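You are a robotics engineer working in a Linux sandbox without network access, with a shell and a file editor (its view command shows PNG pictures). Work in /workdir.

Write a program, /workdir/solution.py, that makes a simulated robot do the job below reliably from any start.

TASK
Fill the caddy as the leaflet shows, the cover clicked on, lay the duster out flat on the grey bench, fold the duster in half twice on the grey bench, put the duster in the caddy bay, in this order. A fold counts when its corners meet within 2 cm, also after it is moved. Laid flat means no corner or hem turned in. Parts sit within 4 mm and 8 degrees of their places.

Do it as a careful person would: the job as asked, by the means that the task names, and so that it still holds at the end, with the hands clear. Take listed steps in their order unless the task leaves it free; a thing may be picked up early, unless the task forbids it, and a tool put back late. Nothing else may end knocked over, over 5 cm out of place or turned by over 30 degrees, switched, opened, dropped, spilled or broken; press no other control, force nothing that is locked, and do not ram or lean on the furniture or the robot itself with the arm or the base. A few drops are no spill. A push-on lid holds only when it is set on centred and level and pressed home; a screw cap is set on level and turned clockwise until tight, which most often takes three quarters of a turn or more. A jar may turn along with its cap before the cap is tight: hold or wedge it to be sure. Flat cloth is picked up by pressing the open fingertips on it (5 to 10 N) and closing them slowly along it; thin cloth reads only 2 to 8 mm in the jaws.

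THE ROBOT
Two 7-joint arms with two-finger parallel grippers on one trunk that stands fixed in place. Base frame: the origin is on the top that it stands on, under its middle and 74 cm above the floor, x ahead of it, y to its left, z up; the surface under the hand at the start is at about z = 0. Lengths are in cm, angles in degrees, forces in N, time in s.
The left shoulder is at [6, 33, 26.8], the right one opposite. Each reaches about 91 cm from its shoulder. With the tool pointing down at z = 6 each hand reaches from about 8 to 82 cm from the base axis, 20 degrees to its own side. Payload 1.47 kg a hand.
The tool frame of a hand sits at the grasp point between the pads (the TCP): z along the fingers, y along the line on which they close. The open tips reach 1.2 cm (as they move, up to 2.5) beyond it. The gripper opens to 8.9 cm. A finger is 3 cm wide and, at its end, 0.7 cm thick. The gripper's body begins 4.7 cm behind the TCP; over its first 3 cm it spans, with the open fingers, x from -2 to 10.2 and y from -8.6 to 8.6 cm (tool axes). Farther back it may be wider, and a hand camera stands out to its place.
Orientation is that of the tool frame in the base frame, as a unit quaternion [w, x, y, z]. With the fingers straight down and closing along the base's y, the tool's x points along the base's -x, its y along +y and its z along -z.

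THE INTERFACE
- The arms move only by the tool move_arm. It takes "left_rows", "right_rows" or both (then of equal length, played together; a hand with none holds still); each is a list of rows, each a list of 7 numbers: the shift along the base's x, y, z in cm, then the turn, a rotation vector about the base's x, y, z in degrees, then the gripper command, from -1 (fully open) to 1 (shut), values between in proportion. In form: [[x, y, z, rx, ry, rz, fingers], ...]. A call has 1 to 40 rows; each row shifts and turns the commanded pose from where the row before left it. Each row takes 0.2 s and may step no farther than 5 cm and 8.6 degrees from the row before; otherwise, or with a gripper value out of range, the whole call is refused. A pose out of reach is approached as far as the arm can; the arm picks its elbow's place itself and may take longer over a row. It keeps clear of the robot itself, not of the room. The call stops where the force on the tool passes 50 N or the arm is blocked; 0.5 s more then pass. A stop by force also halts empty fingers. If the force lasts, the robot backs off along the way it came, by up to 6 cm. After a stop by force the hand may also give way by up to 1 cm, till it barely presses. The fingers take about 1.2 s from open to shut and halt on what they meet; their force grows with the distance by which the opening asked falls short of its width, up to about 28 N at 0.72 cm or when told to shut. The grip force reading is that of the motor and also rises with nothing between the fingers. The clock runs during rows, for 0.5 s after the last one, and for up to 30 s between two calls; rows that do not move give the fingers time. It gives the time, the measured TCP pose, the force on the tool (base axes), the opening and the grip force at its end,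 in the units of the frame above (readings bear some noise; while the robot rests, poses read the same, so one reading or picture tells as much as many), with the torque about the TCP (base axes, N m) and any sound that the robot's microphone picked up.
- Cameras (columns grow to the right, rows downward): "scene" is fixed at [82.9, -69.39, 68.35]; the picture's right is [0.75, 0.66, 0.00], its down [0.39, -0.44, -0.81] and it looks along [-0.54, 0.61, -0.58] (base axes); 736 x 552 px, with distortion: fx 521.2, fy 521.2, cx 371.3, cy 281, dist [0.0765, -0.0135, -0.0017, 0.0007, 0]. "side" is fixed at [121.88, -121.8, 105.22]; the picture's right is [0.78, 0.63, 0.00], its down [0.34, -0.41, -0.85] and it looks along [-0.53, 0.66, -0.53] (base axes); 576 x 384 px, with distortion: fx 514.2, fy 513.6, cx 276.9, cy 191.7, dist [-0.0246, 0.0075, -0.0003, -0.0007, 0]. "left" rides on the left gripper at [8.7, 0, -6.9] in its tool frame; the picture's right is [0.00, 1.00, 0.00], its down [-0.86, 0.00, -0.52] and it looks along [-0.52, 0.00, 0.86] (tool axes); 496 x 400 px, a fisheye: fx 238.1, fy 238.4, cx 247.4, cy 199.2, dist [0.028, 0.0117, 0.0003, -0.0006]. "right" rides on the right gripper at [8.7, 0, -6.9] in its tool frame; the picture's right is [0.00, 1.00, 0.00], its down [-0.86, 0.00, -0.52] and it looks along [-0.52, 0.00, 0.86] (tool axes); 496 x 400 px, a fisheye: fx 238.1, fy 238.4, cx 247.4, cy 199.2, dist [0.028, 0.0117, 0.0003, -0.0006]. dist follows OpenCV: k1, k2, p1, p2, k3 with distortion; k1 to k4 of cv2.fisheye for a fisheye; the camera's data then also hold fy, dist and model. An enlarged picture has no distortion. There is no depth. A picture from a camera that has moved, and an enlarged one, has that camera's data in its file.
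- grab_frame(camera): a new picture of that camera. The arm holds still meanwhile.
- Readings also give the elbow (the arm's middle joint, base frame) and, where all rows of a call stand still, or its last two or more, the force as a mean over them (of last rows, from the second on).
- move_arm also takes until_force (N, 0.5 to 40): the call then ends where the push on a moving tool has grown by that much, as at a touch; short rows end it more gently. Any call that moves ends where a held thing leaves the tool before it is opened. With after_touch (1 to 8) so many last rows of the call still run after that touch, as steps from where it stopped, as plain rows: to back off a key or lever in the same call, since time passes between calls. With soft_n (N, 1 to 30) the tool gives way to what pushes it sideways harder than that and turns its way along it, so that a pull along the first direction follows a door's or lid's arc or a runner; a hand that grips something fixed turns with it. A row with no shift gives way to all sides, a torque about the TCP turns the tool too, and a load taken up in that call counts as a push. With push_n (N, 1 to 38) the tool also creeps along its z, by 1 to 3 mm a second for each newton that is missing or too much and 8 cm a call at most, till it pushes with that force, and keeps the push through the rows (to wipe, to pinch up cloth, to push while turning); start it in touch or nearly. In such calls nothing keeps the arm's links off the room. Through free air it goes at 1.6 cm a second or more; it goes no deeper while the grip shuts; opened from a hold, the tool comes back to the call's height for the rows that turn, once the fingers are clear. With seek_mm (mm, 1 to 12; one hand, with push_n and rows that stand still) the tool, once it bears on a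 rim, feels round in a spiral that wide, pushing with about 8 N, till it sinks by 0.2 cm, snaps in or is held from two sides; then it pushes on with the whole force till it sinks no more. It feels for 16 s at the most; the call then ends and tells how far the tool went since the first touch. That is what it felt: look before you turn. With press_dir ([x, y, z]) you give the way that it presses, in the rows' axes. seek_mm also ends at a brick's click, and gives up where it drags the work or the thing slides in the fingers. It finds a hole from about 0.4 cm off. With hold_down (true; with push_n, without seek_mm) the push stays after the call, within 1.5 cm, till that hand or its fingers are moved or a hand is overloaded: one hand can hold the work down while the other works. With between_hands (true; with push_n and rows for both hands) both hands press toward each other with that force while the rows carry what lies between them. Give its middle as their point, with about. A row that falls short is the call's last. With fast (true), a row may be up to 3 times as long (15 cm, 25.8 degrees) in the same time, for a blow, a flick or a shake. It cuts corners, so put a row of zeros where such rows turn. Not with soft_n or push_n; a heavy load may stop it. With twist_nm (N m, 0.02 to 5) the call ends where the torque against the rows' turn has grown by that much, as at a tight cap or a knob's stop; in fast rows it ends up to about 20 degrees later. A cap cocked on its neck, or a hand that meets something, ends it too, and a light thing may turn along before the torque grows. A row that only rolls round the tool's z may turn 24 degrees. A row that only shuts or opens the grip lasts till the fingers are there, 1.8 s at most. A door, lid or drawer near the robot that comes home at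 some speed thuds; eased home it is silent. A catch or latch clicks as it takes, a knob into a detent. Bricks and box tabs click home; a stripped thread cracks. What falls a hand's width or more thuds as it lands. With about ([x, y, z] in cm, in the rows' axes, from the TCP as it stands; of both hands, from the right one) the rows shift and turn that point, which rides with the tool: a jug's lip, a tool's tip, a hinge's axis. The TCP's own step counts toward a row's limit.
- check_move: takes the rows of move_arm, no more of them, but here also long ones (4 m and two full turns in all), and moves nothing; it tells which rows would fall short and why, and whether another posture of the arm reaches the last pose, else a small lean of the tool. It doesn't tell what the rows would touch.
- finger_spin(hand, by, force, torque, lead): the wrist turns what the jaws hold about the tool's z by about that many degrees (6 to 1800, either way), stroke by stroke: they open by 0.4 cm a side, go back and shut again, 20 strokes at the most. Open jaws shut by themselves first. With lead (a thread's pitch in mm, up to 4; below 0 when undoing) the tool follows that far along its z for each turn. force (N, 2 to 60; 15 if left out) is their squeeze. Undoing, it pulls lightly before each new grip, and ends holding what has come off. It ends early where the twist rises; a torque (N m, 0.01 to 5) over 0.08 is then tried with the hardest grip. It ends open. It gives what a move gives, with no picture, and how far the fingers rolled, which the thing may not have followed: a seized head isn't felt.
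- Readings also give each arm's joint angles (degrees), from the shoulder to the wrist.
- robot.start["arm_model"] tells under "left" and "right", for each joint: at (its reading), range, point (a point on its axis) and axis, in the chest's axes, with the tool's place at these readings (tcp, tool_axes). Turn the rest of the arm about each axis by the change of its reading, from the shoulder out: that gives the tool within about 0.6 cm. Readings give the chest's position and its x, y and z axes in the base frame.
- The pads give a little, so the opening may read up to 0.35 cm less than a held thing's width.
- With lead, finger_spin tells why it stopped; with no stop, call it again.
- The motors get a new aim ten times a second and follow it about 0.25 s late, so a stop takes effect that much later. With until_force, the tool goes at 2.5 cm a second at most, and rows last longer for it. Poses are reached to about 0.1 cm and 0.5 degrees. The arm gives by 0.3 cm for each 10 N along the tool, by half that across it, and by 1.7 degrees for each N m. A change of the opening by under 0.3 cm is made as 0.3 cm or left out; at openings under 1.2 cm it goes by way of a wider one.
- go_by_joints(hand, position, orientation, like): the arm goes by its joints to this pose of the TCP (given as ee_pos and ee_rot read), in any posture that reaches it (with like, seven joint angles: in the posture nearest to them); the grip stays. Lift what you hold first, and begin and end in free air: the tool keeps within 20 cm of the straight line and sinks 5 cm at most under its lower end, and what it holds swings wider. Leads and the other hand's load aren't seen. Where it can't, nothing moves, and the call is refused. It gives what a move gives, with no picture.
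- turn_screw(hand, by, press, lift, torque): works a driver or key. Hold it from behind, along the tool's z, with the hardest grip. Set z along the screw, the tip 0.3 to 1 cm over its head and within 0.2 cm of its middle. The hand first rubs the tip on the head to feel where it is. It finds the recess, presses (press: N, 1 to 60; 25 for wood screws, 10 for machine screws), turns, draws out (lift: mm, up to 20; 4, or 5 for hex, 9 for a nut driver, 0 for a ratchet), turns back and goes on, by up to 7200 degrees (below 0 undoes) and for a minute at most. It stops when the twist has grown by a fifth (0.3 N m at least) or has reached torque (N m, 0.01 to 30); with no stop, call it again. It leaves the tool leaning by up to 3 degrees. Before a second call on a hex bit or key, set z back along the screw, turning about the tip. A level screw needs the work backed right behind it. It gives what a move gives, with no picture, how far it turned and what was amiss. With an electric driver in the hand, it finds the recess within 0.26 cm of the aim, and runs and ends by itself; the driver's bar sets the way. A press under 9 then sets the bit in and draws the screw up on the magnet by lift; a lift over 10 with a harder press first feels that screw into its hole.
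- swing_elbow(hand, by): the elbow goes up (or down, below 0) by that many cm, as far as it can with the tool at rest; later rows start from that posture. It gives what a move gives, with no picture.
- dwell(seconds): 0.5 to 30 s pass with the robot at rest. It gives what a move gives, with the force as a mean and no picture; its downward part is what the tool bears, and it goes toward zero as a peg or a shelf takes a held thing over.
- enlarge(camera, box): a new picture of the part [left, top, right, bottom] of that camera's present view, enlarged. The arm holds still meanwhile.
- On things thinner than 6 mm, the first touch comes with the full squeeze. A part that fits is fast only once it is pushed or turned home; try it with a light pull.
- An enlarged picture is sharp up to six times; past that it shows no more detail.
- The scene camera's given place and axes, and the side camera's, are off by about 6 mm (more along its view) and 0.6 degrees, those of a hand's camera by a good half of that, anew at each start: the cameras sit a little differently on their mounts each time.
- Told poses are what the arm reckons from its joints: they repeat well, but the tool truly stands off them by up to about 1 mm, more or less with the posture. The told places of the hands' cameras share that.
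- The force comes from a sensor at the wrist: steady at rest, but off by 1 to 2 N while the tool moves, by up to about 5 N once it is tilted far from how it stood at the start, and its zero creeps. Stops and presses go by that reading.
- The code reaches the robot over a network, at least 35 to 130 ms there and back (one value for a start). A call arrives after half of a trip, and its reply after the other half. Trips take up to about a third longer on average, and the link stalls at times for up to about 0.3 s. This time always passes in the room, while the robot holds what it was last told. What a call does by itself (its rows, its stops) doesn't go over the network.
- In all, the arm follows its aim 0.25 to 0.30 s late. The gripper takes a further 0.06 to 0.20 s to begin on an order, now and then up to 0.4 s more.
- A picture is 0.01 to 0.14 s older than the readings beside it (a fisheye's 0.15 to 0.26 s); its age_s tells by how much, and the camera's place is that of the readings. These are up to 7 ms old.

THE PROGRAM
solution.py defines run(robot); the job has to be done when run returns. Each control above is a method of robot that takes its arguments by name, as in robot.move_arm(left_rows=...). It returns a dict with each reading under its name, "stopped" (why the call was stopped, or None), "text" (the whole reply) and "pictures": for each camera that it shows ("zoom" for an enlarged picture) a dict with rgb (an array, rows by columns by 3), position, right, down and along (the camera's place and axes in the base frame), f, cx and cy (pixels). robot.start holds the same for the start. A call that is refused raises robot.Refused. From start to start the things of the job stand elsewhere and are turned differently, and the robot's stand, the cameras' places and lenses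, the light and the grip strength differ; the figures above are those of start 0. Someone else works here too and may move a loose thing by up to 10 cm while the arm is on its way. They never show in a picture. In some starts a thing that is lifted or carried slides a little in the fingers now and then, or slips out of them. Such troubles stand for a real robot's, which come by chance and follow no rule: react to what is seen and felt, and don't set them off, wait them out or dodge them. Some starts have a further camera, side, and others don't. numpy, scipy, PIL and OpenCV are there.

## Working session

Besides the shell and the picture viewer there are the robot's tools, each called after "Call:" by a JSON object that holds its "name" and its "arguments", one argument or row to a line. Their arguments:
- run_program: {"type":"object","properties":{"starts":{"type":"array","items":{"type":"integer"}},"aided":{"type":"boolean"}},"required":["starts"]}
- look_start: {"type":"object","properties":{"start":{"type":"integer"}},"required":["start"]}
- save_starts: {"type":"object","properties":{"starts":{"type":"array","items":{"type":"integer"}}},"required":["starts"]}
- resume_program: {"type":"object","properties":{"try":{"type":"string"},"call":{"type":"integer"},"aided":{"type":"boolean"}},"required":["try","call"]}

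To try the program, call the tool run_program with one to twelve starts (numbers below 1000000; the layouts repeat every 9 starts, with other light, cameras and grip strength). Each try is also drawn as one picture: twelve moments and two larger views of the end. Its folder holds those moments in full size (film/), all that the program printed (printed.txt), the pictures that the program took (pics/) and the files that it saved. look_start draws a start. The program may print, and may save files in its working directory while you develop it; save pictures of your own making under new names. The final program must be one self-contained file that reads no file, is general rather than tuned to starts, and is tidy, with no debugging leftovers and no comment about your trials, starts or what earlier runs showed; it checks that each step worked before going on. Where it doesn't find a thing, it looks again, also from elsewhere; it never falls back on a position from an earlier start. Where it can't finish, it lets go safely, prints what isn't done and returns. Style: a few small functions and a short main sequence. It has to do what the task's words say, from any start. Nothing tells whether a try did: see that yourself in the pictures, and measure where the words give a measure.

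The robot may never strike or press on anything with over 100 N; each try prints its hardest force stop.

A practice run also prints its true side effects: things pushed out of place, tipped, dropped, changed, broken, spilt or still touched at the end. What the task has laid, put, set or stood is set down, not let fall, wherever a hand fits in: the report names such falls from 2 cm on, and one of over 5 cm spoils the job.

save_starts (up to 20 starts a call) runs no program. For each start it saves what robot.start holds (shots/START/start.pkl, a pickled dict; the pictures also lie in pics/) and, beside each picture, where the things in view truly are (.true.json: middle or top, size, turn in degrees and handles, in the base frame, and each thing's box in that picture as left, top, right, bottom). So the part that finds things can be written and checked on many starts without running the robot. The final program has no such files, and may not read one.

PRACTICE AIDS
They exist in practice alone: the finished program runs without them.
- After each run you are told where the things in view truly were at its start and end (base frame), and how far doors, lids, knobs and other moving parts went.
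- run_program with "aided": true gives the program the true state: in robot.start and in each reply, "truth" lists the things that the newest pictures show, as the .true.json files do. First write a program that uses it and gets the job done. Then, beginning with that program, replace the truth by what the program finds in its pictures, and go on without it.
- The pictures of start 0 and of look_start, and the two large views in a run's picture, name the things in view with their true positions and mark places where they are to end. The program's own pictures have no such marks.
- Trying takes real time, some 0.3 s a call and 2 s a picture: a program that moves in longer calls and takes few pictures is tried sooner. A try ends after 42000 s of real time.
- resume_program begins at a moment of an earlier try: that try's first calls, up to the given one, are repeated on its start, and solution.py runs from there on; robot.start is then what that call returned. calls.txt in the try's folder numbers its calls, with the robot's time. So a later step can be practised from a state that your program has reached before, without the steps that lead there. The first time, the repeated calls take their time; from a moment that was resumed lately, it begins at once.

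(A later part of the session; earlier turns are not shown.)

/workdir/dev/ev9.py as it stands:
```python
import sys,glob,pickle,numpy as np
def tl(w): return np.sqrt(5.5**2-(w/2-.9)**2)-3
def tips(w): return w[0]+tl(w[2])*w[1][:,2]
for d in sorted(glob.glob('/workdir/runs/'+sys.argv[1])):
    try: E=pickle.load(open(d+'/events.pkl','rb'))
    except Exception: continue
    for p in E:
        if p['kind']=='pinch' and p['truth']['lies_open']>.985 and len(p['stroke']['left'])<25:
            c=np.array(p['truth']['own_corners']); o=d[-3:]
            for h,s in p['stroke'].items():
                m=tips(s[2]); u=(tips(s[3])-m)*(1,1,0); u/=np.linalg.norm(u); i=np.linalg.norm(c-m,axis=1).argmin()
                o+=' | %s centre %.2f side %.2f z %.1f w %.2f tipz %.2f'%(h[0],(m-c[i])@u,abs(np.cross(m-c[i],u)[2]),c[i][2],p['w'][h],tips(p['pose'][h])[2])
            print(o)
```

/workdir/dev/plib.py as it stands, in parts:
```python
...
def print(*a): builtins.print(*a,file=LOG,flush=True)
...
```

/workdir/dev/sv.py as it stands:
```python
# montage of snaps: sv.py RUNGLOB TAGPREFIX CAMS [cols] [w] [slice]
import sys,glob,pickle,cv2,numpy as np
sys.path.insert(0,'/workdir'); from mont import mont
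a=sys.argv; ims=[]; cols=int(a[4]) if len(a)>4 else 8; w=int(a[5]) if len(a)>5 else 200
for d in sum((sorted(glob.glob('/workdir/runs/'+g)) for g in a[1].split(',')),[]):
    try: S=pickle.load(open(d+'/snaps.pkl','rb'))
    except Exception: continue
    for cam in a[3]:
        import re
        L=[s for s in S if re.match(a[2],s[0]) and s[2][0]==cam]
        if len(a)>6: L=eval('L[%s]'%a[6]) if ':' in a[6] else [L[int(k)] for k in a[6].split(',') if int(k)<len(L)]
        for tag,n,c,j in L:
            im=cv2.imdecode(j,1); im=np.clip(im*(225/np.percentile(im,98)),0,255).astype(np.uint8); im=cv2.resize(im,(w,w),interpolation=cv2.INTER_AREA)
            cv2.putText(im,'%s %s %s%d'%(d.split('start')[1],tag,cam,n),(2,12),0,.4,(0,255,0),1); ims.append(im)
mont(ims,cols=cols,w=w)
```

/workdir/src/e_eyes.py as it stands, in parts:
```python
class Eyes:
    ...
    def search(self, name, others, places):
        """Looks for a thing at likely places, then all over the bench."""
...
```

Call:
{"name": "run_program", "arguments": {
  "starts": [129,130,131,132,133,134,135,136,137,138,139,140],
  "aided": true
}}

```text
start 129: the program ran to its end; ended at 1666 s after 733 calls; force stops 0; side effects: none; picture: runs/058_start129/film.png
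truly, at the start (base frame, cm): pump bottle middle [8.9, -11.6, 6.6], turned 19.0 degrees; slim black marker middle [20.2, -7.6, 6.9], turned 19.0 degrees; slim orange marker middle [15.0, -9.4, 6.9], turned 19.0 degrees; red eraser middle [20.7, -18.1, 2.5], turned 19.0 degrees; pump cover middle [11.2, -21.4, 2.6], turned 19.0 degrees; duster middle [28.4, 10.9, 2.0], its own corners [[37.9, 8.1, 0.3], [30.5, 1.3, 0.4], [17.4, 13.6, 0.3], [36.1, 20.4, 0.6]], 29% lying open; grey bench top [14.6, 18.0, 0.0], turned -135.0 degrees; caddy bay top [61.2, 29.3, 0.6], turned 45.0 degrees; cleaning caddy middle [58.4, 26.5, 2.0], turned 45.0 degrees; small parts board middle [15.2, -14.7, 1.9], turned 19.0 degrees
truly, at the end (base frame, cm): pump bottle middle [46.5, 23.9, 6.3], turned 7.0 degrees; slim black marker middle [48.7, 18.2, 6.2], turned -50.0 degrees; slim orange marker middle [51.8, 21.3, 6.2], turned 34.0 degrees; red eraser middle [55.1, 15.1, 2.2], turned -45.0 degrees; pump cover middle [46.5, 23.9, 10.8], turned 9.0 degrees; duster middle [26.2, 15.8, 0.7], its own corners [[25.1, 35.0, 0.3], [9.3, 17.7, 0.7], [22.8, -3.0, 0.3], [46.2, 14.6, 0.4]], 83% lying open; grey bench top [14.6, 18.0, 0.0], turned -135.0 degrees; caddy bay top [61.2, 28.9, 0.6], turned 45.0 degrees; small parts board middle [15.2, -14.6, 1.9], turned 19.0 degrees; cleaning caddy middle [58.3, 26.1, 2.0], turned 45.0 degrees; caddy leaflet middle [-21.2, 11.1, 13.3], turned 44.0 degrees
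Setback (placing the eraser): the eraser is not in the fingers

start 130: the program ran to its end; ended at 968 s after 505 calls; force stops 0; side effects: none; picture: runs/058_start130/film.png
truly, at the start (base frame, cm): pump bottle middle [30.5, -35.4, 6.6], turned 86.0 degrees; slim black marker middle [31.3, -23.5, 6.9], turned 86.0 degrees; slim orange marker middle [30.9, -28.9, 6.9], turned 86.0 degrees; red eraser middle [41.1, -27.1, 2.5], turned 86.0 degrees; pump cover middle [40.4, -37.1, 2.6], turned 86.0 degrees; duster middle [27.4, 2.8, 2.0], its own corners [[36.1, 7.5, 0.3], [35.7, -2.5, 0.4], [17.6, -3.1, 0.3], [26.1, 14.9, 0.6]], 29% lying open; grey bench top [12.6, -2.0, 0.0], turned -90.0 degrees; caddy bay top [37.6, 39.0, 0.6], turned 90.0 degrees; small parts board middle [35.8, -30.8, 1.9], turned 86.0 degrees; cleaning caddy middle [37.6, 35.0, 2.0], turned 90.0 degrees
truly, at the end (base frame, cm): pump bottle middle [30.8, 25.0, 6.3], turned 105.0 degrees; slim black marker middle [36.4, 22.7, 6.2], turned 79.0 degrees; slim orange marker middle [36.4, 27.1, 6.2], turned 85.0 degrees; red eraser middle [43.3, 25.1, 2.2], turned 0.0 degrees; pump cover middle [30.8, 25.0, 10.8], turned 89.0 degrees; duster middle [37.1, 38.8, 2.3], its own corners [[41.4, 32.8, 2.6], [44.0, 31.1, 1.4], [43.8, 31.2, 0.9], [40.8, 32.3, 0.9]], 24% lying open; grey bench top [12.6, -2.0, 0.0], turned -90.0 degrees; caddy bay top [37.6, 39.0, 0.6], turned 90.0 degrees; cleaning caddy middle [37.6, 35.0, 2.0], turned 90.0 degrees; board eraser middle [68.0, 64.6, 25.9], turned 0.0 degrees

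start 131: the program ran to its end; ended at 976 s after 505 calls; force stops 0; side effects: none; picture: runs/058_start131/film.png
truly, at the start (base frame, cm): pump bottle middle [32.1, -33.4, 6.6], turned 84.0 degrees; slim black marker middle [33.4, -21.5, 6.9], turned 84.0 degrees; slim orange marker middle [32.8, -26.9, 6.9], turned 84.0 degrees; red eraser middle [43.0, -25.5, 2.5], turned 84.0 degrees; pump cover middle [41.9, -35.4, 2.6], turned 84.0 degrees; duster middle [27.4, 2.8, 2.0], its own corners [[36.1, 7.5, 0.3], [35.7, -2.5, 0.4], [17.6, -3.1, 0.3], [26.1, 14.9, 0.6]], 29% lying open; grey bench top [12.6, -2.0, 0.0], turned -90.0 degrees; caddy bay top [37.6, 39.0, 0.6], turned 90.0 degrees; small parts board middle [37.6, -29.0, 1.9], turned 84.0 degrees; cleaning caddy middle [37.6, 35.0, 2.0], turned 90.0 degrees
truly, at the end (base frame, cm): pump bottle middle [30.4, 24.4, 6.3], turned 130.0 degrees; slim black marker middle [36.0, 21.9, 6.2], turned 105.0 degrees; slim orange marker middle [36.1, 26.1, 6.2], turned 94.0 degrees; red eraser middle [42.8, 24.0, 2.2], turned -2.0 degrees; pump cover middle [30.4, 24.4, 10.8], turned 89.0 degrees; duster middle [36.0, 36.0, 2.9], its own corners [[39.3, 28.3, 4.1], [40.3, 28.1, 3.3], [37.4, 27.8, 3.3], [37.4, 28.5, 4.7]], 19% lying open; grey bench top [12.6, -2.0, 0.0], turned -90.0 degrees; caddy bay top [37.7, 38.1, 0.6], turned 88.0 degrees; cleaning caddy middle [37.6, 34.1, 2.0], turned 88.0 degrees; board eraser middle [68.0, 64.6, 25.9], turned 0.0 degrees

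start 132: the program ran to its end; ended at 959 s after 502 calls; force stops 0; side effects: none; picture: runs/058_start132/film.png
truly, at the start (base frame, cm): pump bottle middle [31.4, -32.9, 6.6], turned 83.0 degrees; slim black marker middle [32.9, -21.0, 6.9], turned 83.0 degrees; slim orange marker middle [32.2, -26.5, 6.9], turned 83.0 degrees; red eraser middle [42.5, -25.3, 2.5], turned 83.0 degrees; pump cover middle [41.2, -35.2, 2.6], turned 83.0 degrees; duster middle [27.4, 2.8, 2.0], its own corners [[36.1, 7.5, 0.3], [35.7, -2.5, 0.4], [17.6, -3.1, 0.3], [26.1, 14.9, 0.6]], 29% lying open; grey bench top [12.6, -2.0, 0.0], turned -90.0 degrees; caddy bay top [37.6, 39.0, 0.6], turned 90.0 degrees; small parts board middle [37.0, -28.6, 1.9], turned 83.0 degrees; cleaning caddy middle [37.6, 35.0, 2.0], turned 90.0 degrees
truly, at the end (base frame, cm): pump bottle middle [30.9, 24.9, 6.3], turned 125.0 degrees; slim black marker middle [36.5, 22.6, 6.2], turned 101.0 degrees; slim orange marker middle [36.5, 26.9, 6.2], turned 91.0 degrees; red eraser middle [43.2, 25.0, 2.2], turned 0.0 degrees; pump cover middle [30.9, 24.9, 10.8], turned 88.0 degrees; duster middle [37.0, 38.7, 1.9], its own corners [[43.4, 30.6, 1.4], [42.5, 31.7, 0.9], [43.0, 32.9, 3.0], [44.9, 31.5, 1.8]], 27% lying open; grey bench top [12.6, -2.0, 0.0], turned -90.0 degrees; caddy bay top [37.7, 38.9, 0.6], turned 90.0 degrees; cleaning caddy middle [37.7, 34.9, 2.0], turned 90.0 degrees; board eraser middle [68.0, 64.6, 25.9], turned 0.0 degrees

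start 133: the program ran to its end; ended at 1065 s after 566 calls; force stops 0; side effects: none; picture: runs/058_start133/film.png
truly, at the start (base frame, cm): pump bottle middle [32.2, -34.4, 6.6], turned 109.0 degrees; slim black marker middle [28.4, -23.0, 6.9], turned 109.0 degrees; slim orange marker middle [30.2, -28.2, 6.9], turned 109.0 degrees; red eraser middle [38.8, -22.7, 2.5], turned 109.0 degrees; pump cover middle [42.0, -32.2, 2.6], turned 109.0 degrees; duster middle [27.4, 2.8, 2.0], its own corners [[36.1, 7.5, 0.3], [35.7, -2.5, 0.4], [17.6, -3.1, 0.3], [26.1, 14.9, 0.6]], 29% lying open; grey bench top [12.6, -2.0, 0.0], turned -90.0 degrees; caddy bay top [37.6, 39.0, 0.6], turned 90.0 degrees; small parts board middle [35.4, -28.1, 1.9], turned 109.0 degrees; cleaning caddy middle [37.6, 35.0, 2.0], turned 90.0 degrees
truly, at the end (base frame, cm): pump bottle middle [30.5, 25.1, 6.3], turned 106.0 degrees; slim black marker middle [36.0, 22.7, 6.2], turned 111.0 degrees; slim orange marker middle [36.1, 27.0, 6.2], turned 109.0 degrees; red eraser middle [42.9, 25.0, 2.2], turned -1.0 degrees; pump cover middle [30.5, 25.1, 10.8], turned 113.0 degrees; duster middle [35.8, 37.5, 2.2], its own corners [[41.5, 30.2, 2.2], [42.7, 29.9, 1.5], [40.8, 30.5, 0.9], [40.0, 31.2, 3.3]], 24% lying open; grey bench top [12.6, -2.0, 0.0], turned -90.0 degrees; caddy bay top [37.4, 39.0, 0.6], turned 89.0 degrees; cleaning caddy middle [37.4, 35.0, 2.0], turned 89.0 degrees; board eraser middle [68.0, 64.6, 25.9], turned 0.0 degrees

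start 134: the program ran to its end; ended at 931 s after 492 calls; force stops 0; side effects: none; picture: runs/058_start134/film.png
truly, at the start (base frame, cm): pump bottle middle [30.0, -21.3, 6.6], turned 84.0 degrees; slim black marker middle [31.3, -9.4, 6.9], turned 84.0 degrees; slim orange marker middle [30.7, -14.8, 6.9], turned 84.0 degrees; red eraser middle [40.9, -13.5, 2.5], turned 84.0 degrees; pump cover middle [39.8, -23.4, 2.6], turned 84.0 degrees; duster middle [27.4, 12.8, 2.0], its own corners [[36.1, 17.5, 0.3], [35.7, 7.5, 0.4], [17.7, 6.9, 0.3], [26.1, 24.9, 0.6]], 29% lying open; grey bench top [12.6, 8.0, 0.0], turned -90.0 degrees; caddy bay top [37.6, 49.0, 0.6], turned 90.0 degrees; cleaning caddy middle [37.6, 45.0, 2.0], turned 90.0 degrees; small parts board middle [35.5, -16.9, 1.9], turned 84.0 degrees
truly, at the end (base frame, cm): pump bottle middle [30.9, 35.0, 6.3], turned -3.0 degrees; slim black marker middle [36.5, 32.7, 6.2], turned 142.0 degrees; slim orange marker middle [36.5, 37.1, 6.2], turned 81.0 degrees; red eraser middle [43.3, 35.2, 2.2], turned 0.0 degrees; pump cover middle [30.9, 35.0, 10.8], turned 72.0 degrees; duster middle [35.0, 47.5, 2.2], its own corners [[39.9, 41.4, 3.3], [40.2, 39.7, 2.3], [41.0, 39.8, 1.4], [42.1, 40.6, 1.0]], 23% lying open; grey bench top [12.6, 8.0, 0.0], turned -90.0 degrees; caddy bay top [37.7, 49.1, 0.6], turned 90.0 degrees; cleaning caddy middle [37.7, 45.1, 2.0], turned 90.0 degrees; board eraser middle [68.0, 74.6, 25.9], turned 0.0 degrees
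Setback (placing the bottle): it slipped out of the fingers

start 135: the program ran to its end; ended at 859 s after 464 calls; force stops 0; side effects: none; picture: runs/058_start135/film.png
truly, at the start (base frame, cm): pump bottle middle [33.5, -36.5, 6.6], turned 111.0 degrees; slim black marker middle [29.2, -25.3, 6.9], turned 111.0 degrees; slim orange marker middle [31.2, -30.4, 6.9], turned 111.0 degrees; red eraser middle [39.7, -24.5, 2.5], turned 111.0 degrees; pump cover middle [43.2, -33.9, 2.6], turned 111.0 degrees; duster middle [27.4, 2.8, 2.0], its own corners [[36.1, 7.5, 0.3], [35.7, -2.5, 0.4], [17.6, -3.1, 0.3], [26.1, 14.9, 0.6]], 29% lying open; grey bench top [12.6, -2.0, 0.0], turned -90.0 degrees; caddy bay top [37.6, 39.0, 0.6], turned 90.0 degrees; small parts board middle [36.4, -30.1, 1.9], turned 111.0 degrees; cleaning caddy middle [37.6, 35.0, 2.0], turned 90.0 degrees
truly, at the end (base frame, cm): pump bottle middle [30.6, 25.1, 6.3], turned 116.0 degrees; slim black marker middle [36.2, 22.8, 6.2], turned 121.0 degrees; slim orange marker middle [36.3, 27.1, 6.2], turned 96.0 degrees; red eraser middle [43.0, 25.1, 2.2], turned 180.0 degrees; pump cover middle [30.6, 25.1, 10.8], turned 88.0 degrees; duster middle [36.6, 38.0, 2.6], its own corners [[41.9, 30.9, 2.1], [43.1, 30.7, 1.7], [41.6, 31.2, 0.9], [40.7, 32.1, 2.8]], 22% lying open; grey bench top [12.6, -2.0, 0.0], turned -90.0 degrees; caddy bay top [37.5, 39.1, 0.6], turned 90.0 degrees; cleaning caddy middle [37.5, 35.1, 2.0], turned 90.0 degrees

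start 136: the program ran to its end; ended at 894 s after 459 calls; force stops 0; side effects: none; picture: runs/058_start136/film.png
truly, at the start (base frame, cm): pump bottle middle [30.6, -30.1, 6.6], turned 98.0 degrees; slim black marker middle [28.9, -18.2, 6.9], turned 98.0 degrees; slim orange marker middle [29.7, -23.7, 6.9], turned 98.0 degrees; red eraser middle [39.3, -19.8, 2.5], turned 98.0 degrees; pump cover middle [40.6, -29.8, 2.6], turned 98.0 degrees; duster middle [27.4, 2.8, 2.0], its own corners [[36.1, 7.5, 0.3], [35.7, -2.5, 0.4], [17.6, -3.1, 0.3], [26.1, 14.9, 0.6]], 29% lying open; grey bench top [12.6, -2.0, 0.0], turned -90.0 degrees; caddy bay top [37.6, 39.0, 0.6], turned 90.0 degrees; small parts board middle [34.8, -24.5, 1.9], turned 98.0 degrees; cleaning caddy middle [37.6, 35.0, 2.0], turned 90.0 degrees
truly, at the end (base frame, cm): pump bottle middle [30.8, 25.0, 6.3], turned 93.0 degrees; slim black marker middle [36.4, 22.7, 6.2], turned 114.0 degrees; slim orange marker middle [36.4, 27.0, 6.2], turned 88.0 degrees; red eraser middle [43.2, 25.1, 2.2], turned 0.0 degrees; pump cover middle [30.8, 25.0, 10.8], turned 84.0 degrees; duster middle [34.5, 37.5, 2.7], its own corners [[38.4, 31.1, 3.4], [39.7, 29.9, 1.4], [39.2, 29.8, 1.1], [38.7, 31.6, 0.9]], 20% lying open; grey bench top [12.6, -2.0, 0.0], turned -90.0 degrees; caddy bay top [37.6, 39.0, 0.6], turned 90.0 degrees; cleaning caddy middle [37.6, 35.0, 2.0], turned 90.0 degrees

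start 137: the program ran to its end; ended at 985 s after 492 calls; force stops 0; side effects: none; picture: runs/058_start137/film.png
truly, at the start (base frame, cm): pump bottle middle [6.8, -17.0, 6.6], turned 52.0 degrees; slim black marker middle [14.2, -7.5, 6.9], turned 52.0 degrees; slim orange marker middle [10.8, -11.9, 6.9], turned 52.0 degrees; red eraser middle [20.2, -16.1, 2.5], turned 52.0 degrees; pump cover middle [14.0, -23.9, 2.6], turned 52.0 degrees; duster middle [28.4, 10.9, 2.0], its own corners [[37.9, 8.1, 0.3], [30.5, 1.3, 0.4], [17.4, 13.6, 0.3], [36.1, 20.4, 0.6]], 29% lying open; grey bench top [14.6, 18.0, 0.0], turned -135.0 degrees; caddy bay top [61.2, 29.3, 0.6], turned 45.0 degrees; cleaning caddy middle [58.4, 26.5, 2.0], turned 45.0 degrees; small parts board middle [13.8, -16.1, 1.9], turned 52.0 degrees
truly, at the end (base frame, cm): pump bottle middle [46.6, 23.9, 6.3], turned 60.0 degrees; slim black marker middle [48.9, 18.2, 6.2], turned 90.0 degrees; slim orange marker middle [52.0, 21.3, 6.2], turned 59.0 degrees; red eraser middle [55.4, 15.0, 2.2], turned -44.0 degrees; pump cover middle [46.6, 23.9, 10.8], turned 68.0 degrees; duster middle [63.5, 29.1, 2.8], its own corners [[66.1, 37.3, 2.2], [66.3, 37.1, 1.1], [67.0, 36.2, 1.2], [65.5, 36.3, 3.9]], 20% lying open; grey bench top [14.6, 18.0, 0.0], turned -135.0 degrees; caddy bay top [61.2, 29.0, 0.6], turned 46.0 degrees; cleaning caddy middle [58.4, 26.2, 2.0], turned 46.0 degrees; board eraser middle [100.8, 25.9, 25.9], turned -45.0 degrees

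start 138: the program ran to its end; ended at 1377 s after 671 calls; force stops 0; side effects: none; picture: runs/058_start138/film.png
truly, at the start (base frame, cm): pump bottle middle [8.9, -11.6, 6.6], turned 19.0 degrees; slim black marker middle [20.2, -7.6, 6.9], turned 19.0 degrees; slim orange marker middle [15.0, -9.4, 6.9], turned 19.0 degrees; red eraser middle [20.7, -18.1, 2.5], turned 19.0 degrees; pump cover middle [11.2, -21.4, 2.6], turned 19.0 degrees; duster middle [28.4, 10.9, 2.0], its own corners [[37.9, 8.1, 0.3], [30.5, 1.3, 0.4], [17.4, 13.6, 0.3], [36.1, 20.4, 0.6]], 29% lying open; grey bench top [14.6, 18.0, 0.0], turned -135.0 degrees; caddy bay top [61.2, 29.3, 0.6], turned 45.0 degrees; cleaning caddy middle [58.4, 26.5, 2.0], turned 45.0 degrees; small parts board middle [15.2, -14.7, 1.9], turned 19.0 degrees
truly, at the end (base frame, cm): pump bottle middle [46.4, 24.3, 6.3], turned 32.0 degrees; slim black marker middle [48.8, 18.6, 6.2], turned -42.0 degrees; slim orange marker middle [51.8, 21.7, 6.2], turned 17.0 degrees; red eraser middle [55.2, 15.5, 2.2], turned -45.0 degrees; pump cover middle [46.4, 24.3, 10.8], turned 25.0 degrees; duster middle [61.9, 27.8, 2.3], its own corners [[60.2, 35.6, 2.3], [67.0, 30.8, 1.1], [62.1, 38.1, 1.1], [60.5, 37.7, 1.5]], 24% lying open; grey bench top [14.6, 18.0, 0.0], turned -135.0 degrees; caddy bay top [61.2, 29.3, 0.6], turned 45.0 degrees; cleaning caddy middle [58.3, 26.5, 2.0], turned 45.0 degrees; board eraser middle [100.8, 25.9, 25.9], turned -45.0 degrees

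start 139: the program ran to its end; ended at 1421 s after 684 calls; force stops 0; side effects: none; picture: runs/058_start139/film.png
truly, at the start (base frame, cm): pump bottle middle [30.5, -35.4, 6.6], turned 86.0 degrees; slim black marker middle [31.3, -23.5, 6.9], turned 86.0 degrees; slim orange marker middle [30.9, -28.9, 6.9], turned 86.0 degrees; red eraser middle [41.1, -27.1, 2.5], turned 86.0 degrees; pump cover middle [40.4, -37.1, 2.6], turned 86.0 degrees; duster middle [27.4, 2.8, 2.0], its own corners [[36.1, 7.5, 0.3], [35.7, -2.5, 0.4], [17.6, -3.1, 0.3], [26.1, 14.9, 0.6]], 29% lying open; grey bench top [12.6, -2.0, 0.0], turned -90.0 degrees; caddy bay top [37.6, 39.0, 0.6], turned 90.0 degrees; small parts board middle [35.8, -30.8, 1.9], turned 86.0 degrees; cleaning caddy middle [37.6, 35.0, 2.0], turned 90.0 degrees
truly, at the end (base frame, cm): pump bottle middle [31.2, 25.3, 6.3], turned 105.0 degrees; slim black marker middle [36.8, 23.1, 6.2], turned 91.0 degrees; slim orange marker middle [36.8, 27.4, 6.2], turned 88.0 degrees; red eraser middle [43.6, 25.4, 2.2], turned 0.0 degrees; pump cover middle [31.2, 25.3, 10.8], turned 74.0 degrees; duster middle [39.4, -12.6, 1.2], its own corners [[46.1, -21.0, 0.6], [44.5, -20.1, 0.3], [44.4, -19.6, 2.3], [45.8, -21.2, 1.1]], 28% lying open; grey bench top [12.6, -2.0, 0.0], turned -90.0 degrees; caddy bay top [37.9, 39.4, 0.6], turned 90.0 degrees; small parts board middle [35.8, -30.7, 1.9], turned 86.0 degrees; board eraser middle [68.0, 64.6, 25.9], turned 0.0 degrees

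start 140: the program ran to its end; ended at 1043 s after 538 calls; force stops 0; side effects: none; picture: runs/058_start140/film.png
truly, at the start (base frame, cm): pump bottle middle [32.1, -33.4, 6.6], turned 84.0 degrees; slim black marker middle [33.4, -21.5, 6.9], turned 84.0 degrees; slim orange marker middle [32.8, -26.9, 6.9], turned 84.0 degrees; red eraser middle [43.0, -25.5, 2.5], turned 84.0 degrees; pump cover middle [41.9, -35.4, 2.6], turned 84.0 degrees; duster middle [27.4, 2.8, 2.0], its own corners [[36.1, 7.5, 0.3], [35.7, -2.5, 0.4], [17.6, -3.1, 0.3], [26.1, 14.9, 0.6]], 29% lying open; grey bench top [12.6, -2.0, 0.0], turned -90.0 degrees; caddy bay top [37.6, 39.0, 0.6], turned 90.0 degrees; small parts board middle [37.6, -29.0, 1.9], turned 84.0 degrees; cleaning caddy middle [37.6, 35.0, 2.0], turned 90.0 degrees
truly, at the end (base frame, cm): pump bottle middle [30.9, 24.9, 6.3], turned 73.0 degrees; slim black marker middle [36.4, 22.7, 6.2], turned 104.0 degrees; slim orange marker middle [36.5, 27.0, 6.2], turned 87.0 degrees; red eraser middle [43.2, 25.0, 2.2], turned 0.0 degrees; pump cover middle [30.9, 24.9, 10.8], turned 94.0 degrees; duster middle [35.4, 37.5, 2.7], its own corners [[39.6, 29.6, 0.9], [40.8, 31.6, 0.9], [38.2, 29.9, 3.4], [40.1, 30.6, 1.9]], 21% lying open; grey bench top [12.6, -2.0, 0.0], turned -90.0 degrees; caddy bay top [37.6, 39.0, 0.6], turned 90.0 degrees; board eraser middle [68.0, 64.6, 25.9], turned 0.0 degrees; cleaning caddy middle [37.6, 35.0, 2.0], turned 90.0 degrees
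Setback (folding and stowing the duster): a hem was turned back
```

```bash
cd /workdir; python3 dev/ev4.py '058_*'; python3 dev/ev8.py '058_*' f; python3 dev/ev9.py '058_*'; cat > dev/seq.sh <<'E'
for d in runs/$1; do echo -n "${d#*start}: "; grep -E "SEE|PRINT|DID|BOX|CREASE" $d/log.txt | sed -E 's/.*SEE open ([0-9.]+).*/\1/; s/.*stray (.*)/(\1)/; s/.*DID spread/S/; s/.*DID fold_once/F1/; s/.*DID fold_again/F2/; s/.*DID carry/C/; s/.*CREASE 0(.*)/c\1/; s/.*: (.{1,14}).*/[\1]/' | tr '\n' ' '; echo; done
E
sh dev/seq.sh '058_*'
```

```text
058_start129  F1 L 0.8 1.3 R -0.9 0.8 top 2.9
058_start130  F1 L 1.9 1.7 R 2.6 0.5 top 3.1
   F2  2.6, 0.6,0.3|  2.9, 0.6,0.8|  0.9,-0.8,2.2| max 3.0 0.85 tilt 0
   CA   3.2, 0.6,0.9|  3.4, 0.9,1.4|  0.7,-0.5,2.6| max 3.5 1.96 open 0.28 top 4.6
   CA   2.9, 1.3,0.9|  3.1, 1.5,1.4|  0.6,-0.4,2.6| max 3.4 1.93 open 0.24 top 5.9
058_start131  F1 L -2.0 0.9 R 0.7 -0.3 top 3.7
   F2  0.9,-0.3,0.9| -0.1,-0.5,1.6| -0.9,-1.0,2.3| max 1.9 0.89 tilt 0
   CA   1.3,-1.0,1.5|  0.2,-0.9,2.1| -0.9,-1.3,2.6| max 2.2 2.21 open 0.2 top 6.5
   CA   2.6,-1.3,3.3|  1.6,-1.1,4.1| -0.2,-0.7,4.7| max 2.9 2.71 open 0.19 top 6.4
058_start132  F1 L -0.8 1.5 R 1.2 0.6 top 3.4
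   F2  1.3, 0.6,0.6|  2.3, 0.6,0.9|  0.6,-0.7,2.5| max 2.4 0.84 tilt 0
   CA   0.9, 1.2,1.3|  2.7, 0.6,1.6|  1.0,-0.7,3.0| max 2.8 1.92 open 0.27 top 4.0
   CA   0.7, 1.2,1.4|  2.3, 0.6,1.8|  0.7,-1.1,3.0| max 2.4 2.11 open 0.27 top 3.9
058_start133  F1 L 1.3 1.2 R 1.2 0.0 top 3.2
   F2  1.6, 0.6,0.7|  1.1, 0.4,1.8| -0.4,-0.1,2.3| max 2.1 1.08 tilt 0
   CA   1.6, 0.6,1.5|  0.6, 0.4,2.2| -0.7,-0.5,3.0| max 2.5 2.21 open 0.23 top 5.3
   CA   1.9, 0.6,1.5|  0.7, 0.3,2.2| -0.8,-0.7,3.3| max 3.0 2.4 open 0.24 top 4.8
058_start134  F1 L -1.5 1.5 R 0.8 0.5 top 3.7
   F2  0.8, 0.7,0.7| -1.9, 1.8,1.3|  0.2,-1.2,1.7| max 3.7 0.89 tilt 0
   CA  -0.2, 1.2,1.4| -1.4, 1.3,2.0|  1.1,-1.2,2.0| max 3.5 2.21 open 0.22 top 5.9
   CA  -1.1, 0.9,1.4| -1.8, 1.0,2.3| -2.2,-0.7,3.3| max 2.3 2.21 open 0.23 top 4.6
058_start135  F1 L 0.9 0.6 R 1.9 0.1 top 1.8
   F2  2.1, 0.2,0.8|  1.3, 0.4,1.5|  0.1,-0.6,2.3| max 2.2 1.01 tilt 0
   CA   2.0, 0.2,1.6|  1.0, 0.1,2.1| -0.3,-1.1,2.9| max 2.6 1.97 open 0.23 top 5.1
   CA   1.5, 0.4,1.7|  0.3, 0.3,2.1| -0.9,-0.9,2.8| max 2.8 2.28 open 0.22 top 5.8
058_start136  F1 L -1.1 1.6 R 0.5 0.5 top 3.3
   F2  0.9, 0.7,0.9|  1.3, 0.8,1.5| -0.1,-0.3,2.2| max 1.8 0.79 tilt 0
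   CA   0.2, 1.5,1.8|  0.7, 1.5,2.3| -0.5, 0.3,3.1| max 1.7 2.16 open 0.21 top 6.0
   CA   0.4, 1.8,1.1|  0.9, 1.8,1.4| -0.3, 0.5,3.4| max 2.0 2.83 open 0.2 top 5.9
058_start137  F1 L -1.3 0.9 R 1.0 0.2 top 3.6
   F2  1.1, 0.3,0.8|  1.8,-0.3,1.3| -0.2,-0.2,2.4| max 2.0 0.87 tilt -12
   CA   1.3, 0.1,1.0|  1.7,-0.5,1.5|  0.7,-1.1,3.4| max 1.8 2.13 open 0.21 top 6.0
   CA   1.1, 0.0,1.1|  1.4,-0.0,2.2|  1.0,-1.1,3.9| max 1.5 2.39 open 0.2 top 6.2
058_start138  F1 L 2.0 0.7 R 1.9 -0.7 top 3.2
058_start138  F1 L 0.7 0.6 R 8.8 -0.7 top 2.2
   F2  8.8,-0.3,0.4|  9.1,-1.3,0.8|  7.2,-2.0,1.6| max 9.2 1.04 tilt -12
   CA   8.6, 0.5,1.1|  8.9,-0.3,1.6|  7.4,-1.7,2.3| max 8.9 2.48 open 0.25 top 4.6
058_start139  F1 L -3.0 0.9 R 1.2 0.4 top 3.7
   F2  1.3, 0.6,1.0| -0.3, 2.9,1.4|  0.0, 0.2,2.8| max 2.9 0.84 tilt 0
058_start139  F1 L 0.7 1.4 R 1.6 0.6 top 2.6
058_start140  F1 L -2.6 1.5 R 1.0 0.7 top 3.6
   F2  1.0, 1.0,0.7|  0.3,-0.7,3.1| -1.0,-7.2,5.8| max 8.4 0.97 tilt 0
   CA  -0.1, 1.9,1.1| -0.1, 0.3,2.1| -1.3, 1.0,2.5| max 1.9 2.37 open 0.22 top 6.1
   CA  -0.9, 2.1,0.9| -0.6, 1.1,1.9| -2.4, 2.0,3.4| max 3.1 2.8 open 0.21 top 6.0
129 f1 | L air  0.3 -0.7 z1.5 t 0.4 o 2.5 l 2.7 e 2.7 b  2.0  1.9 | R air  0.5 -1.6 z1.7 t 1.1 o 3.1 l 3.3 e 3.3 b  3.6  4.2 0.49
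130 f1 | L air  1.0 -1.2 z1.3 t 1.4 o 3.3 l 4.6 e 4.6 b  2.6  2.8 | R air  0.9 -1.1 z1.1 t 1.3 o 4.2 l 4.3 e 4.3 b  1.7  1.7 0.51
131 f1 | L air  1.1 -1.4 z1.4 t 1.6 o 2.5 l 2.5 e 2.5 b  4.5  4.5 | R air  0.4 -1.3 z1.2 t 1.2 o 3.6 l 3.9 e 3.9 b  2.9  3.2 0.47
132 f1 | L air  0.8 -1.6 z1.7 t 1.4 o 2.6 l 3.3 e 3.3 b  3.8  4.1 | R air  0.9 -1.4 z1.6 t 1.2 o 4.4 l 4.4 e 4.4 b  3.1  3.2 0.49
133 f1 | L air  0.5 -1.3 z1.5 t 1.1 o 3.9 l 4.1 e 4.1 b  2.6  2.7 | R air  0.4 -1.7 z1.6 t 1.4 o 3.5 l 4.1 e 4.1 b  3.0  2.9 0.49
134 f1 | L air  0.8 -1.6 z1.6 t 1.5 o 3.1 l 3.1 e 3.1 b  4.4  4.7 | R air  0.7 -1.5 z1.2 t 1.4 o 3.7 l 4.1 e 4.1 b  3.3  3.4 0.49
135 f1 | L air  0.3 -1.7 z1.7 t 1.2 o 3.4 l 3.9 e 3.9 b  2.9  2.9 | R air  0.6 -1.6 z1.6 t 1.4 o 3.5 l 4.4 e 4.4 b  2.7  2.5 0.51
136 f1 | L air  1.0 -1.2 z1.5 t 1.4 o 2.7 l 3.2 e 3.2 b  3.9  4.4 | R air  1.0 -1.4 z1.3 t 1.2 o 3.8 l 4.0 e 4.0 b  3.4  3.6 0.48
137 f1 | L air  0.9 -1.5 z1.4 t 1.6 o 2.9 l 3.3 e 3.3 b  4.4  4.7 | R air  0.5 -1.4 z1.3 t 1.3 o 4.0 l 4.2 e 4.2 b  3.1  3.2 0.49
138 f1 | L air  0.1 -1.8 z1.7 t 1.4 o 3.7 l 4.0 e 4.0 b  1.9  1.9 | R air  0.8 -1.5 z1.6 t 1.3 o 3.5 l 4.8 e 4.8 b  2.7  2.9 0.48
138 f1 | L air  0.4 -1.8 z1.7 t 1.5 o 2.9 l 3.6 e 3.6 b  3.1  3.1 | R air  0.7 -1.5 z1.5 t 1.1 o 3.8 l 4.1 e 4.1 b -4.0 -4.5 0.5
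139 f1 | L air  0.9 -1.5 z1.4 t 1.5 o 1.9 l 1.9 e 1.9 b  4.6  4.9 | R air  0.9 -1.2 z1.2 t 1.4 o 3.9 l 4.0 e 4.0 b  2.8  2.8 0.49
139 f1 | L air  1.2 -1.4 z1.3 t 1.4 o 3.4 l 4.1 e 4.1 b  3.2  3.4 | R air  0.9 -1.0 z1.0 t 1.3 o 4.2 l 4.3 e 4.3 b  2.5  2.7 0.52
140 f1 | L air  0.7 -1.7 z1.4 t 1.6 o 2.1 l 2.1 e 2.1 b  4.4  4.8 | R air  1.1 -1.3 z1.1 t 1.2 o 3.8 l 4.1 e 4.1 b  3.1  3.1 0.49
129 | l centre 2.89 side 1.27 z 0.3 w 0.65 tipz 0.91 | r centre 3.04 side 1.49 z 0.3 w 0.44 tipz 0.36
130 | l centre 2.91 side 1.30 z 1.0 w 0.43 tipz 0.37 | r centre 2.75 side 1.62 z 0.3 w 0.43 tipz 0.38
131 | l centre 2.85 side 1.34 z 0.3 w 0.43 tipz 0.35 | r centre 3.05 side 1.31 z 0.3 w 0.48 tipz 0.37
132 | l centre 2.90 side 1.62 z 0.3 w 0.43 tipz 0.35 | r centre 2.86 side 1.32 z 0.3 w 0.43 tipz 0.32
133 | l centre 3.48 side 1.16 z 0.3 w 0.48 tipz 0.37 | r centre 3.41 side 1.34 z 0.3 w 0.65 tipz 0.47
134 | l centre 2.65 side 1.44 z 0.9 w 0.43 tipz 0.47 | r centre 2.88 side 1.59 z 0.6 w 0.43 tipz 0.42
135 | l centre 3.40 side 1.01 z 0.3 w 0.43 tipz 0.40 | r centre 3.53 side 1.10 z 0.3 w 0.72 tipz 0.46
136 | l centre 3.07 side 1.27 z 0.3 w 0.43 tipz 0.36 | r centre 2.79 side 1.55 z 0.3 w 0.43 tipz 0.35
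137 | l centre 3.00 side 1.52 z 0.3 w 0.46 tipz 0.33 | r centre 2.93 side 1.20 z 0.3 w 0.46 tipz 0.34
138 | l centre 3.44 side 1.54 z 0.3 w 0.60 tipz 0.48 | r centre 3.48 side 0.96 z 0.7 w 0.68 tipz 0.43
138 | l centre 3.00 side 1.53 z 0.3 w 0.48 tipz 0.44 | r centre 3.47 side 1.10 z 0.4 w 0.68 tipz 0.42
139 | l centre 2.97 side 1.54 z 0.3 w 0.45 tipz 0.36 | r centre 2.79 side 1.51 z 0.3 w 0.45 tipz 0.32
139 | l centre 3.00 side 1.22 z 1.1 w 0.45 tipz 0.34 | r centre 2.83 side 1.68 z 0.5 w 0.45 tipz 0.31
140 | l centre 3.19 side 1.46 z 0.6 w 0.48 tipz 0.37 | r centre 2.78 side 1.41 z 0.3 w 0.48 tipz 0.28
129: [the eraser is ] 0.29 (12.1) S 0.54 (inf) S 0.44 (9.3) C 0.52 (4.6) S 0.64 (6.5) S 0.84 (1.0) S 1.00 (0.5) F1 0.49 (2.0) C 0.31 (4.0) S 0.60 (3.3) S 0.37 (6.0) S 
130: 0.29 (11.7) S 0.77 (3.7) S 0.84 (5.9) S 1.00 (0.6) F1 0.51 (1.2) F2 0.29 (1.0) c.014 C 0.28 (0.7) c.016 C 0.24 (1.1) c.043 
131: 0.29 (11.9) S 0.72 (2.3) S 0.93 (3.0) S 1.00 (0.4) F1 0.47 (0.3) F2 0.25 (0.5) c.019 C 0.20 (1.6) c.033 C 0.19 (2.9) c.039 
132: 0.29 (11.9) S 0.76 (2.5) S 0.92 (7.8) S 1.00 (0.6) F1 0.49 (0.7) F2 0.29 (1.2) c.020 C 0.27 (0.9) c.018 C 0.27 (1.6) c.023 
133: 0.29 (12.3) S 0.77 (4.5) S 0.93 (2.8) S 1.00 (0.6) S 1.00 (0.4) F1 0.49 (1.2) F2 0.25 (0.6) c.015 C 0.23 (0.8) c.015 C 0.24 (0.9) c.028 
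134: [it slipped out] 0.29 (13.1) S 0.91 (5.8) S 1.00 (0.5) F1 0.49 (0.5) F2 0.27 (1.2) c.032 C 0.22 (1.4) c.015 C 0.23 (1.2) c.020 
135: 0.29 (11.7) S 0.77 (3.7) S 1.00 (0.4) F1 0.51 (1.2) F2 0.27 (0.7) c.015 C 0.23 (0.7) c.026 C 0.22 (0.6) c.050 
136: 0.29 (12.1) S 0.78 (2.1) S 1.00 (0.6) F1 0.48 (0.5) F2 0.26 (0.9) c.015 C 0.21 (1.3) c.022 C 0.20 (1.8) c.029 
137: 0.29 (11.6) S 0.70 (4.7) S 0.99 (3.6) S 1.00 (0.3) F1 0.49 (0.8) F2 0.26 (0.6) c.018 C 0.21 (2.2) c.061 C 0.20 (2.0) c.025 
138: 0.29 (11.0) S 0.84 (1.7) S 1.00 (0.5) F1 0.48 (1.7) C 0.27 (1.9) S 0.55 (4.8) S 0.84 (0.6) S 1.00 (0.5) F1 0.50 (0.6) F2 0.26 (0.7) c.012 C 0.25 (1.0) c.013 C 
139: 0.29 (11.9) S 0.76 (3.5) S 1.00 (0.5) F1 0.49 (0.8) F2 0.27 (2.3) c.019 C 0.32 (5.1) S 0.59 (7.0) S 0.47 (7.7) S 0.95 (4.4) S 1.00 (0.6) F1 0.52 (1.8) F2 
140: 0.29 (11.6) S 0.79 (2.3) S 0.84 (0.6) S 1.00 (0.6) F1 0.49 (0.6) F2 0.28 (0.9) c.236 [a hem was turn] 0.26 (0.9) c.016 C 0.22 (1.3) c.035 C 0.21 (2.3) c.050 
```

```bash
cd /workdir; cat > /tmp/t.py <<'E'
import sys,glob,re,numpy as np
for d in sorted(glob.glob('runs/05[78]_*')):
    S=[]
    for l in open(d+'/log.txt'):
        m=re.search(r'SNAP (f\S+) \[(.*?)\] \[(.*?)\] (\[\[.*\]\])',l)
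        if m: S.append((np.array([m[2].split(),m[3].split()],float),np.array(eval(m[4]))))
        elif 'SEE' in l and S:
            u=S[-1][0].mean(0)-S[0][0].mean(0); u[2]=0; u/=np.linalg.norm(u); o=d[5:8]+d[-4:]
            k0=int(np.argmin([s[0].mean(0)@u for s in S]))
            for k in (0,1):
                ref=S[k0][0][k]+23.8*u; j=np.linalg.norm(S[k0][1]-ref,axis=1).argmin()
                o+=' | '+' '.join('%4.1f'%((s[1][j]-ref)@u) for s in S)
            print(o,len(S),k0); S=[]
E
python3 /tmp/t.py; python3 dev/sv.py 058_start131,058_start140,058_start133 f1 s 6 270 -6:
```

```text
057t117 | -27.4 -1.0 -1.0 -1.0 -0.2  0.1 -0.1 | -28.1 -0.7 -0.5 -0.0  0.1  0.3  0.2 7 1
057t118 | -29.2 -5.8 -5.8 -5.8 -5.8 -5.8 -5.8 | -25.8 -3.1 -2.9 -2.5 -2.3 -2.4 -2.3 7 1
057t120 | -30.6 -3.1 -3.1 -2.7 -2.7 -2.5 -2.4 | -24.2 -1.5 -1.3 -0.6 -0.6 -0.5 -0.4 7 1
057t121 |  6.4  2.5 10.3 10.8 10.8 11.5 11.7 | -17.9 -21.8 -14.0 -13.5 -13.5 -12.8 -12.6 7 1
057t122 | -27.6 -1.9 -1.9 -1.6 -1.5 -1.4 -1.5 | -26.3 -1.6 -1.5 -1.2 -1.0 -1.1 -1.1 7 1
057t123 | -27.5 -2.1 -2.1 -2.1 -2.1 -2.3 -2.3 | -26.3 -1.4 -1.2 -0.8 -0.8 -0.6 -0.8 7 1
057t124 | -27.7 -2.2 -2.2 -2.2 -2.3 -1.9 -2.0 | -26.6 -0.7 -0.5  0.0  0.1  0.3  0.1 7 1
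057t125 | -26.5 -3.9 -3.9 -3.9 -4.0 -4.7 -4.5 | -23.5 -2.1 -1.8 -1.6 -1.6 -0.9 -1.0 7 1
057t126 | -24.6 -4.0 -4.0 -4.1 -3.8 -3.7 -3.8 | -27.6 -5.9 -5.9 -5.2 -4.9 -4.5 -4.7 7 1
057t126 | -27.4 -1.5 -1.5 -1.5 -2.4 -3.0 -2.8 | -26.6 -1.9 -1.8 -1.5 -1.1 -1.0 -1.0 7 1
057t127 | -28.8 -3.8 -3.8 -3.9 -3.9 -3.8 -3.8 | -26.1 -2.1 -2.0 -1.5 -1.5 -1.2 -1.3 7 1
057t128 | -4.5 -23.5 -23.6 -23.6 -23.1 -22.6 -22.7 | -2.1 -19.7 -20.3 -20.3 -21.0 -21.1 -21.3 7 0
058t129 | -30.9 -4.1 -4.1 -4.3 -4.5 -4.4 -4.5 | -27.9 -1.3 -0.6 -0.6 -0.6 -0.2 -0.1 7 1
058t130 | -29.0 -1.3 -1.3 -2.1 -2.1 -2.0 -1.9 | -28.5 -1.9 -1.6 -1.8 -1.7 -1.7 -1.7 7 1
058t131 | -29.2 -1.7 -1.6 -1.6 -0.9 -0.8 -0.9 | -28.5 -0.8 -0.1 -0.7 -0.9 -0.8 -0.6 7 1
058t132 | -30.7 -1.8 -1.8 -1.8 -1.8 -1.5 -1.5 | -27.9 -0.8 -0.5 -0.9 -0.8 -0.6 -0.7 7 1
058t133 | -2.6 12.5 12.9 12.9 12.5 12.4 12.5 | -23.6 -8.5 -8.1 -8.1 -8.6 -8.6 -8.5 7 1
058t134 | -29.0 -1.3 -1.3 -1.0 -0.9 -0.5 -0.5 | -28.6 -0.5 -0.2 -0.5 -0.5 -0.4 -0.4 7 1
058t135 | -25.3 -4.3 -4.3 -4.3 -4.7 -4.7 -4.7 | -10.0 11.0 11.0 11.0 10.7 10.6 10.6 7 1
058t136 | -29.1 -0.3 -0.3 -0.4 -0.4  0.0  0.1 | -30.6  0.1  0.3 -0.0 -0.0  0.2  0.2 7 1
058t137 |  7.4  3.3  9.0  8.9  8.8  9.2  9.3 | -18.1 -22.2 -16.5 -16.6 -16.7 -16.3 -16.1 7 1
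058t138 | -3.3 -22.0 -22.0 -22.0 -21.3 -21.3 -21.4 | -4.8 -24.5 -24.9 -24.9 -24.9 -24.9 -25.1 7 0
058t138 | 12.2  1.8  1.8  1.9  1.9  2.1  2.0 | -10.1 -20.4 -20.5 -20.4 -20.4 -20.2 -20.3 7 0
058t139 | -29.2 -0.7 -0.7 -0.7 -0.2  0.2  0.1 | -28.2 -0.7 -0.5 -0.8 -0.8 -0.8 -0.7 7 1
058t139 | -7.3 12.5 12.6 12.5 12.4 12.5 12.5 | -27.1 -7.3 -7.2 -7.4 -7.5 -7.4 -7.4 7 1
058t140 | -28.7 -0.5 -0.5 -0.5 -0.1  0.3  0.3 | -28.8 -0.1  0.1 -0.4 -0.4 -0.3 -0.4 7 1
```

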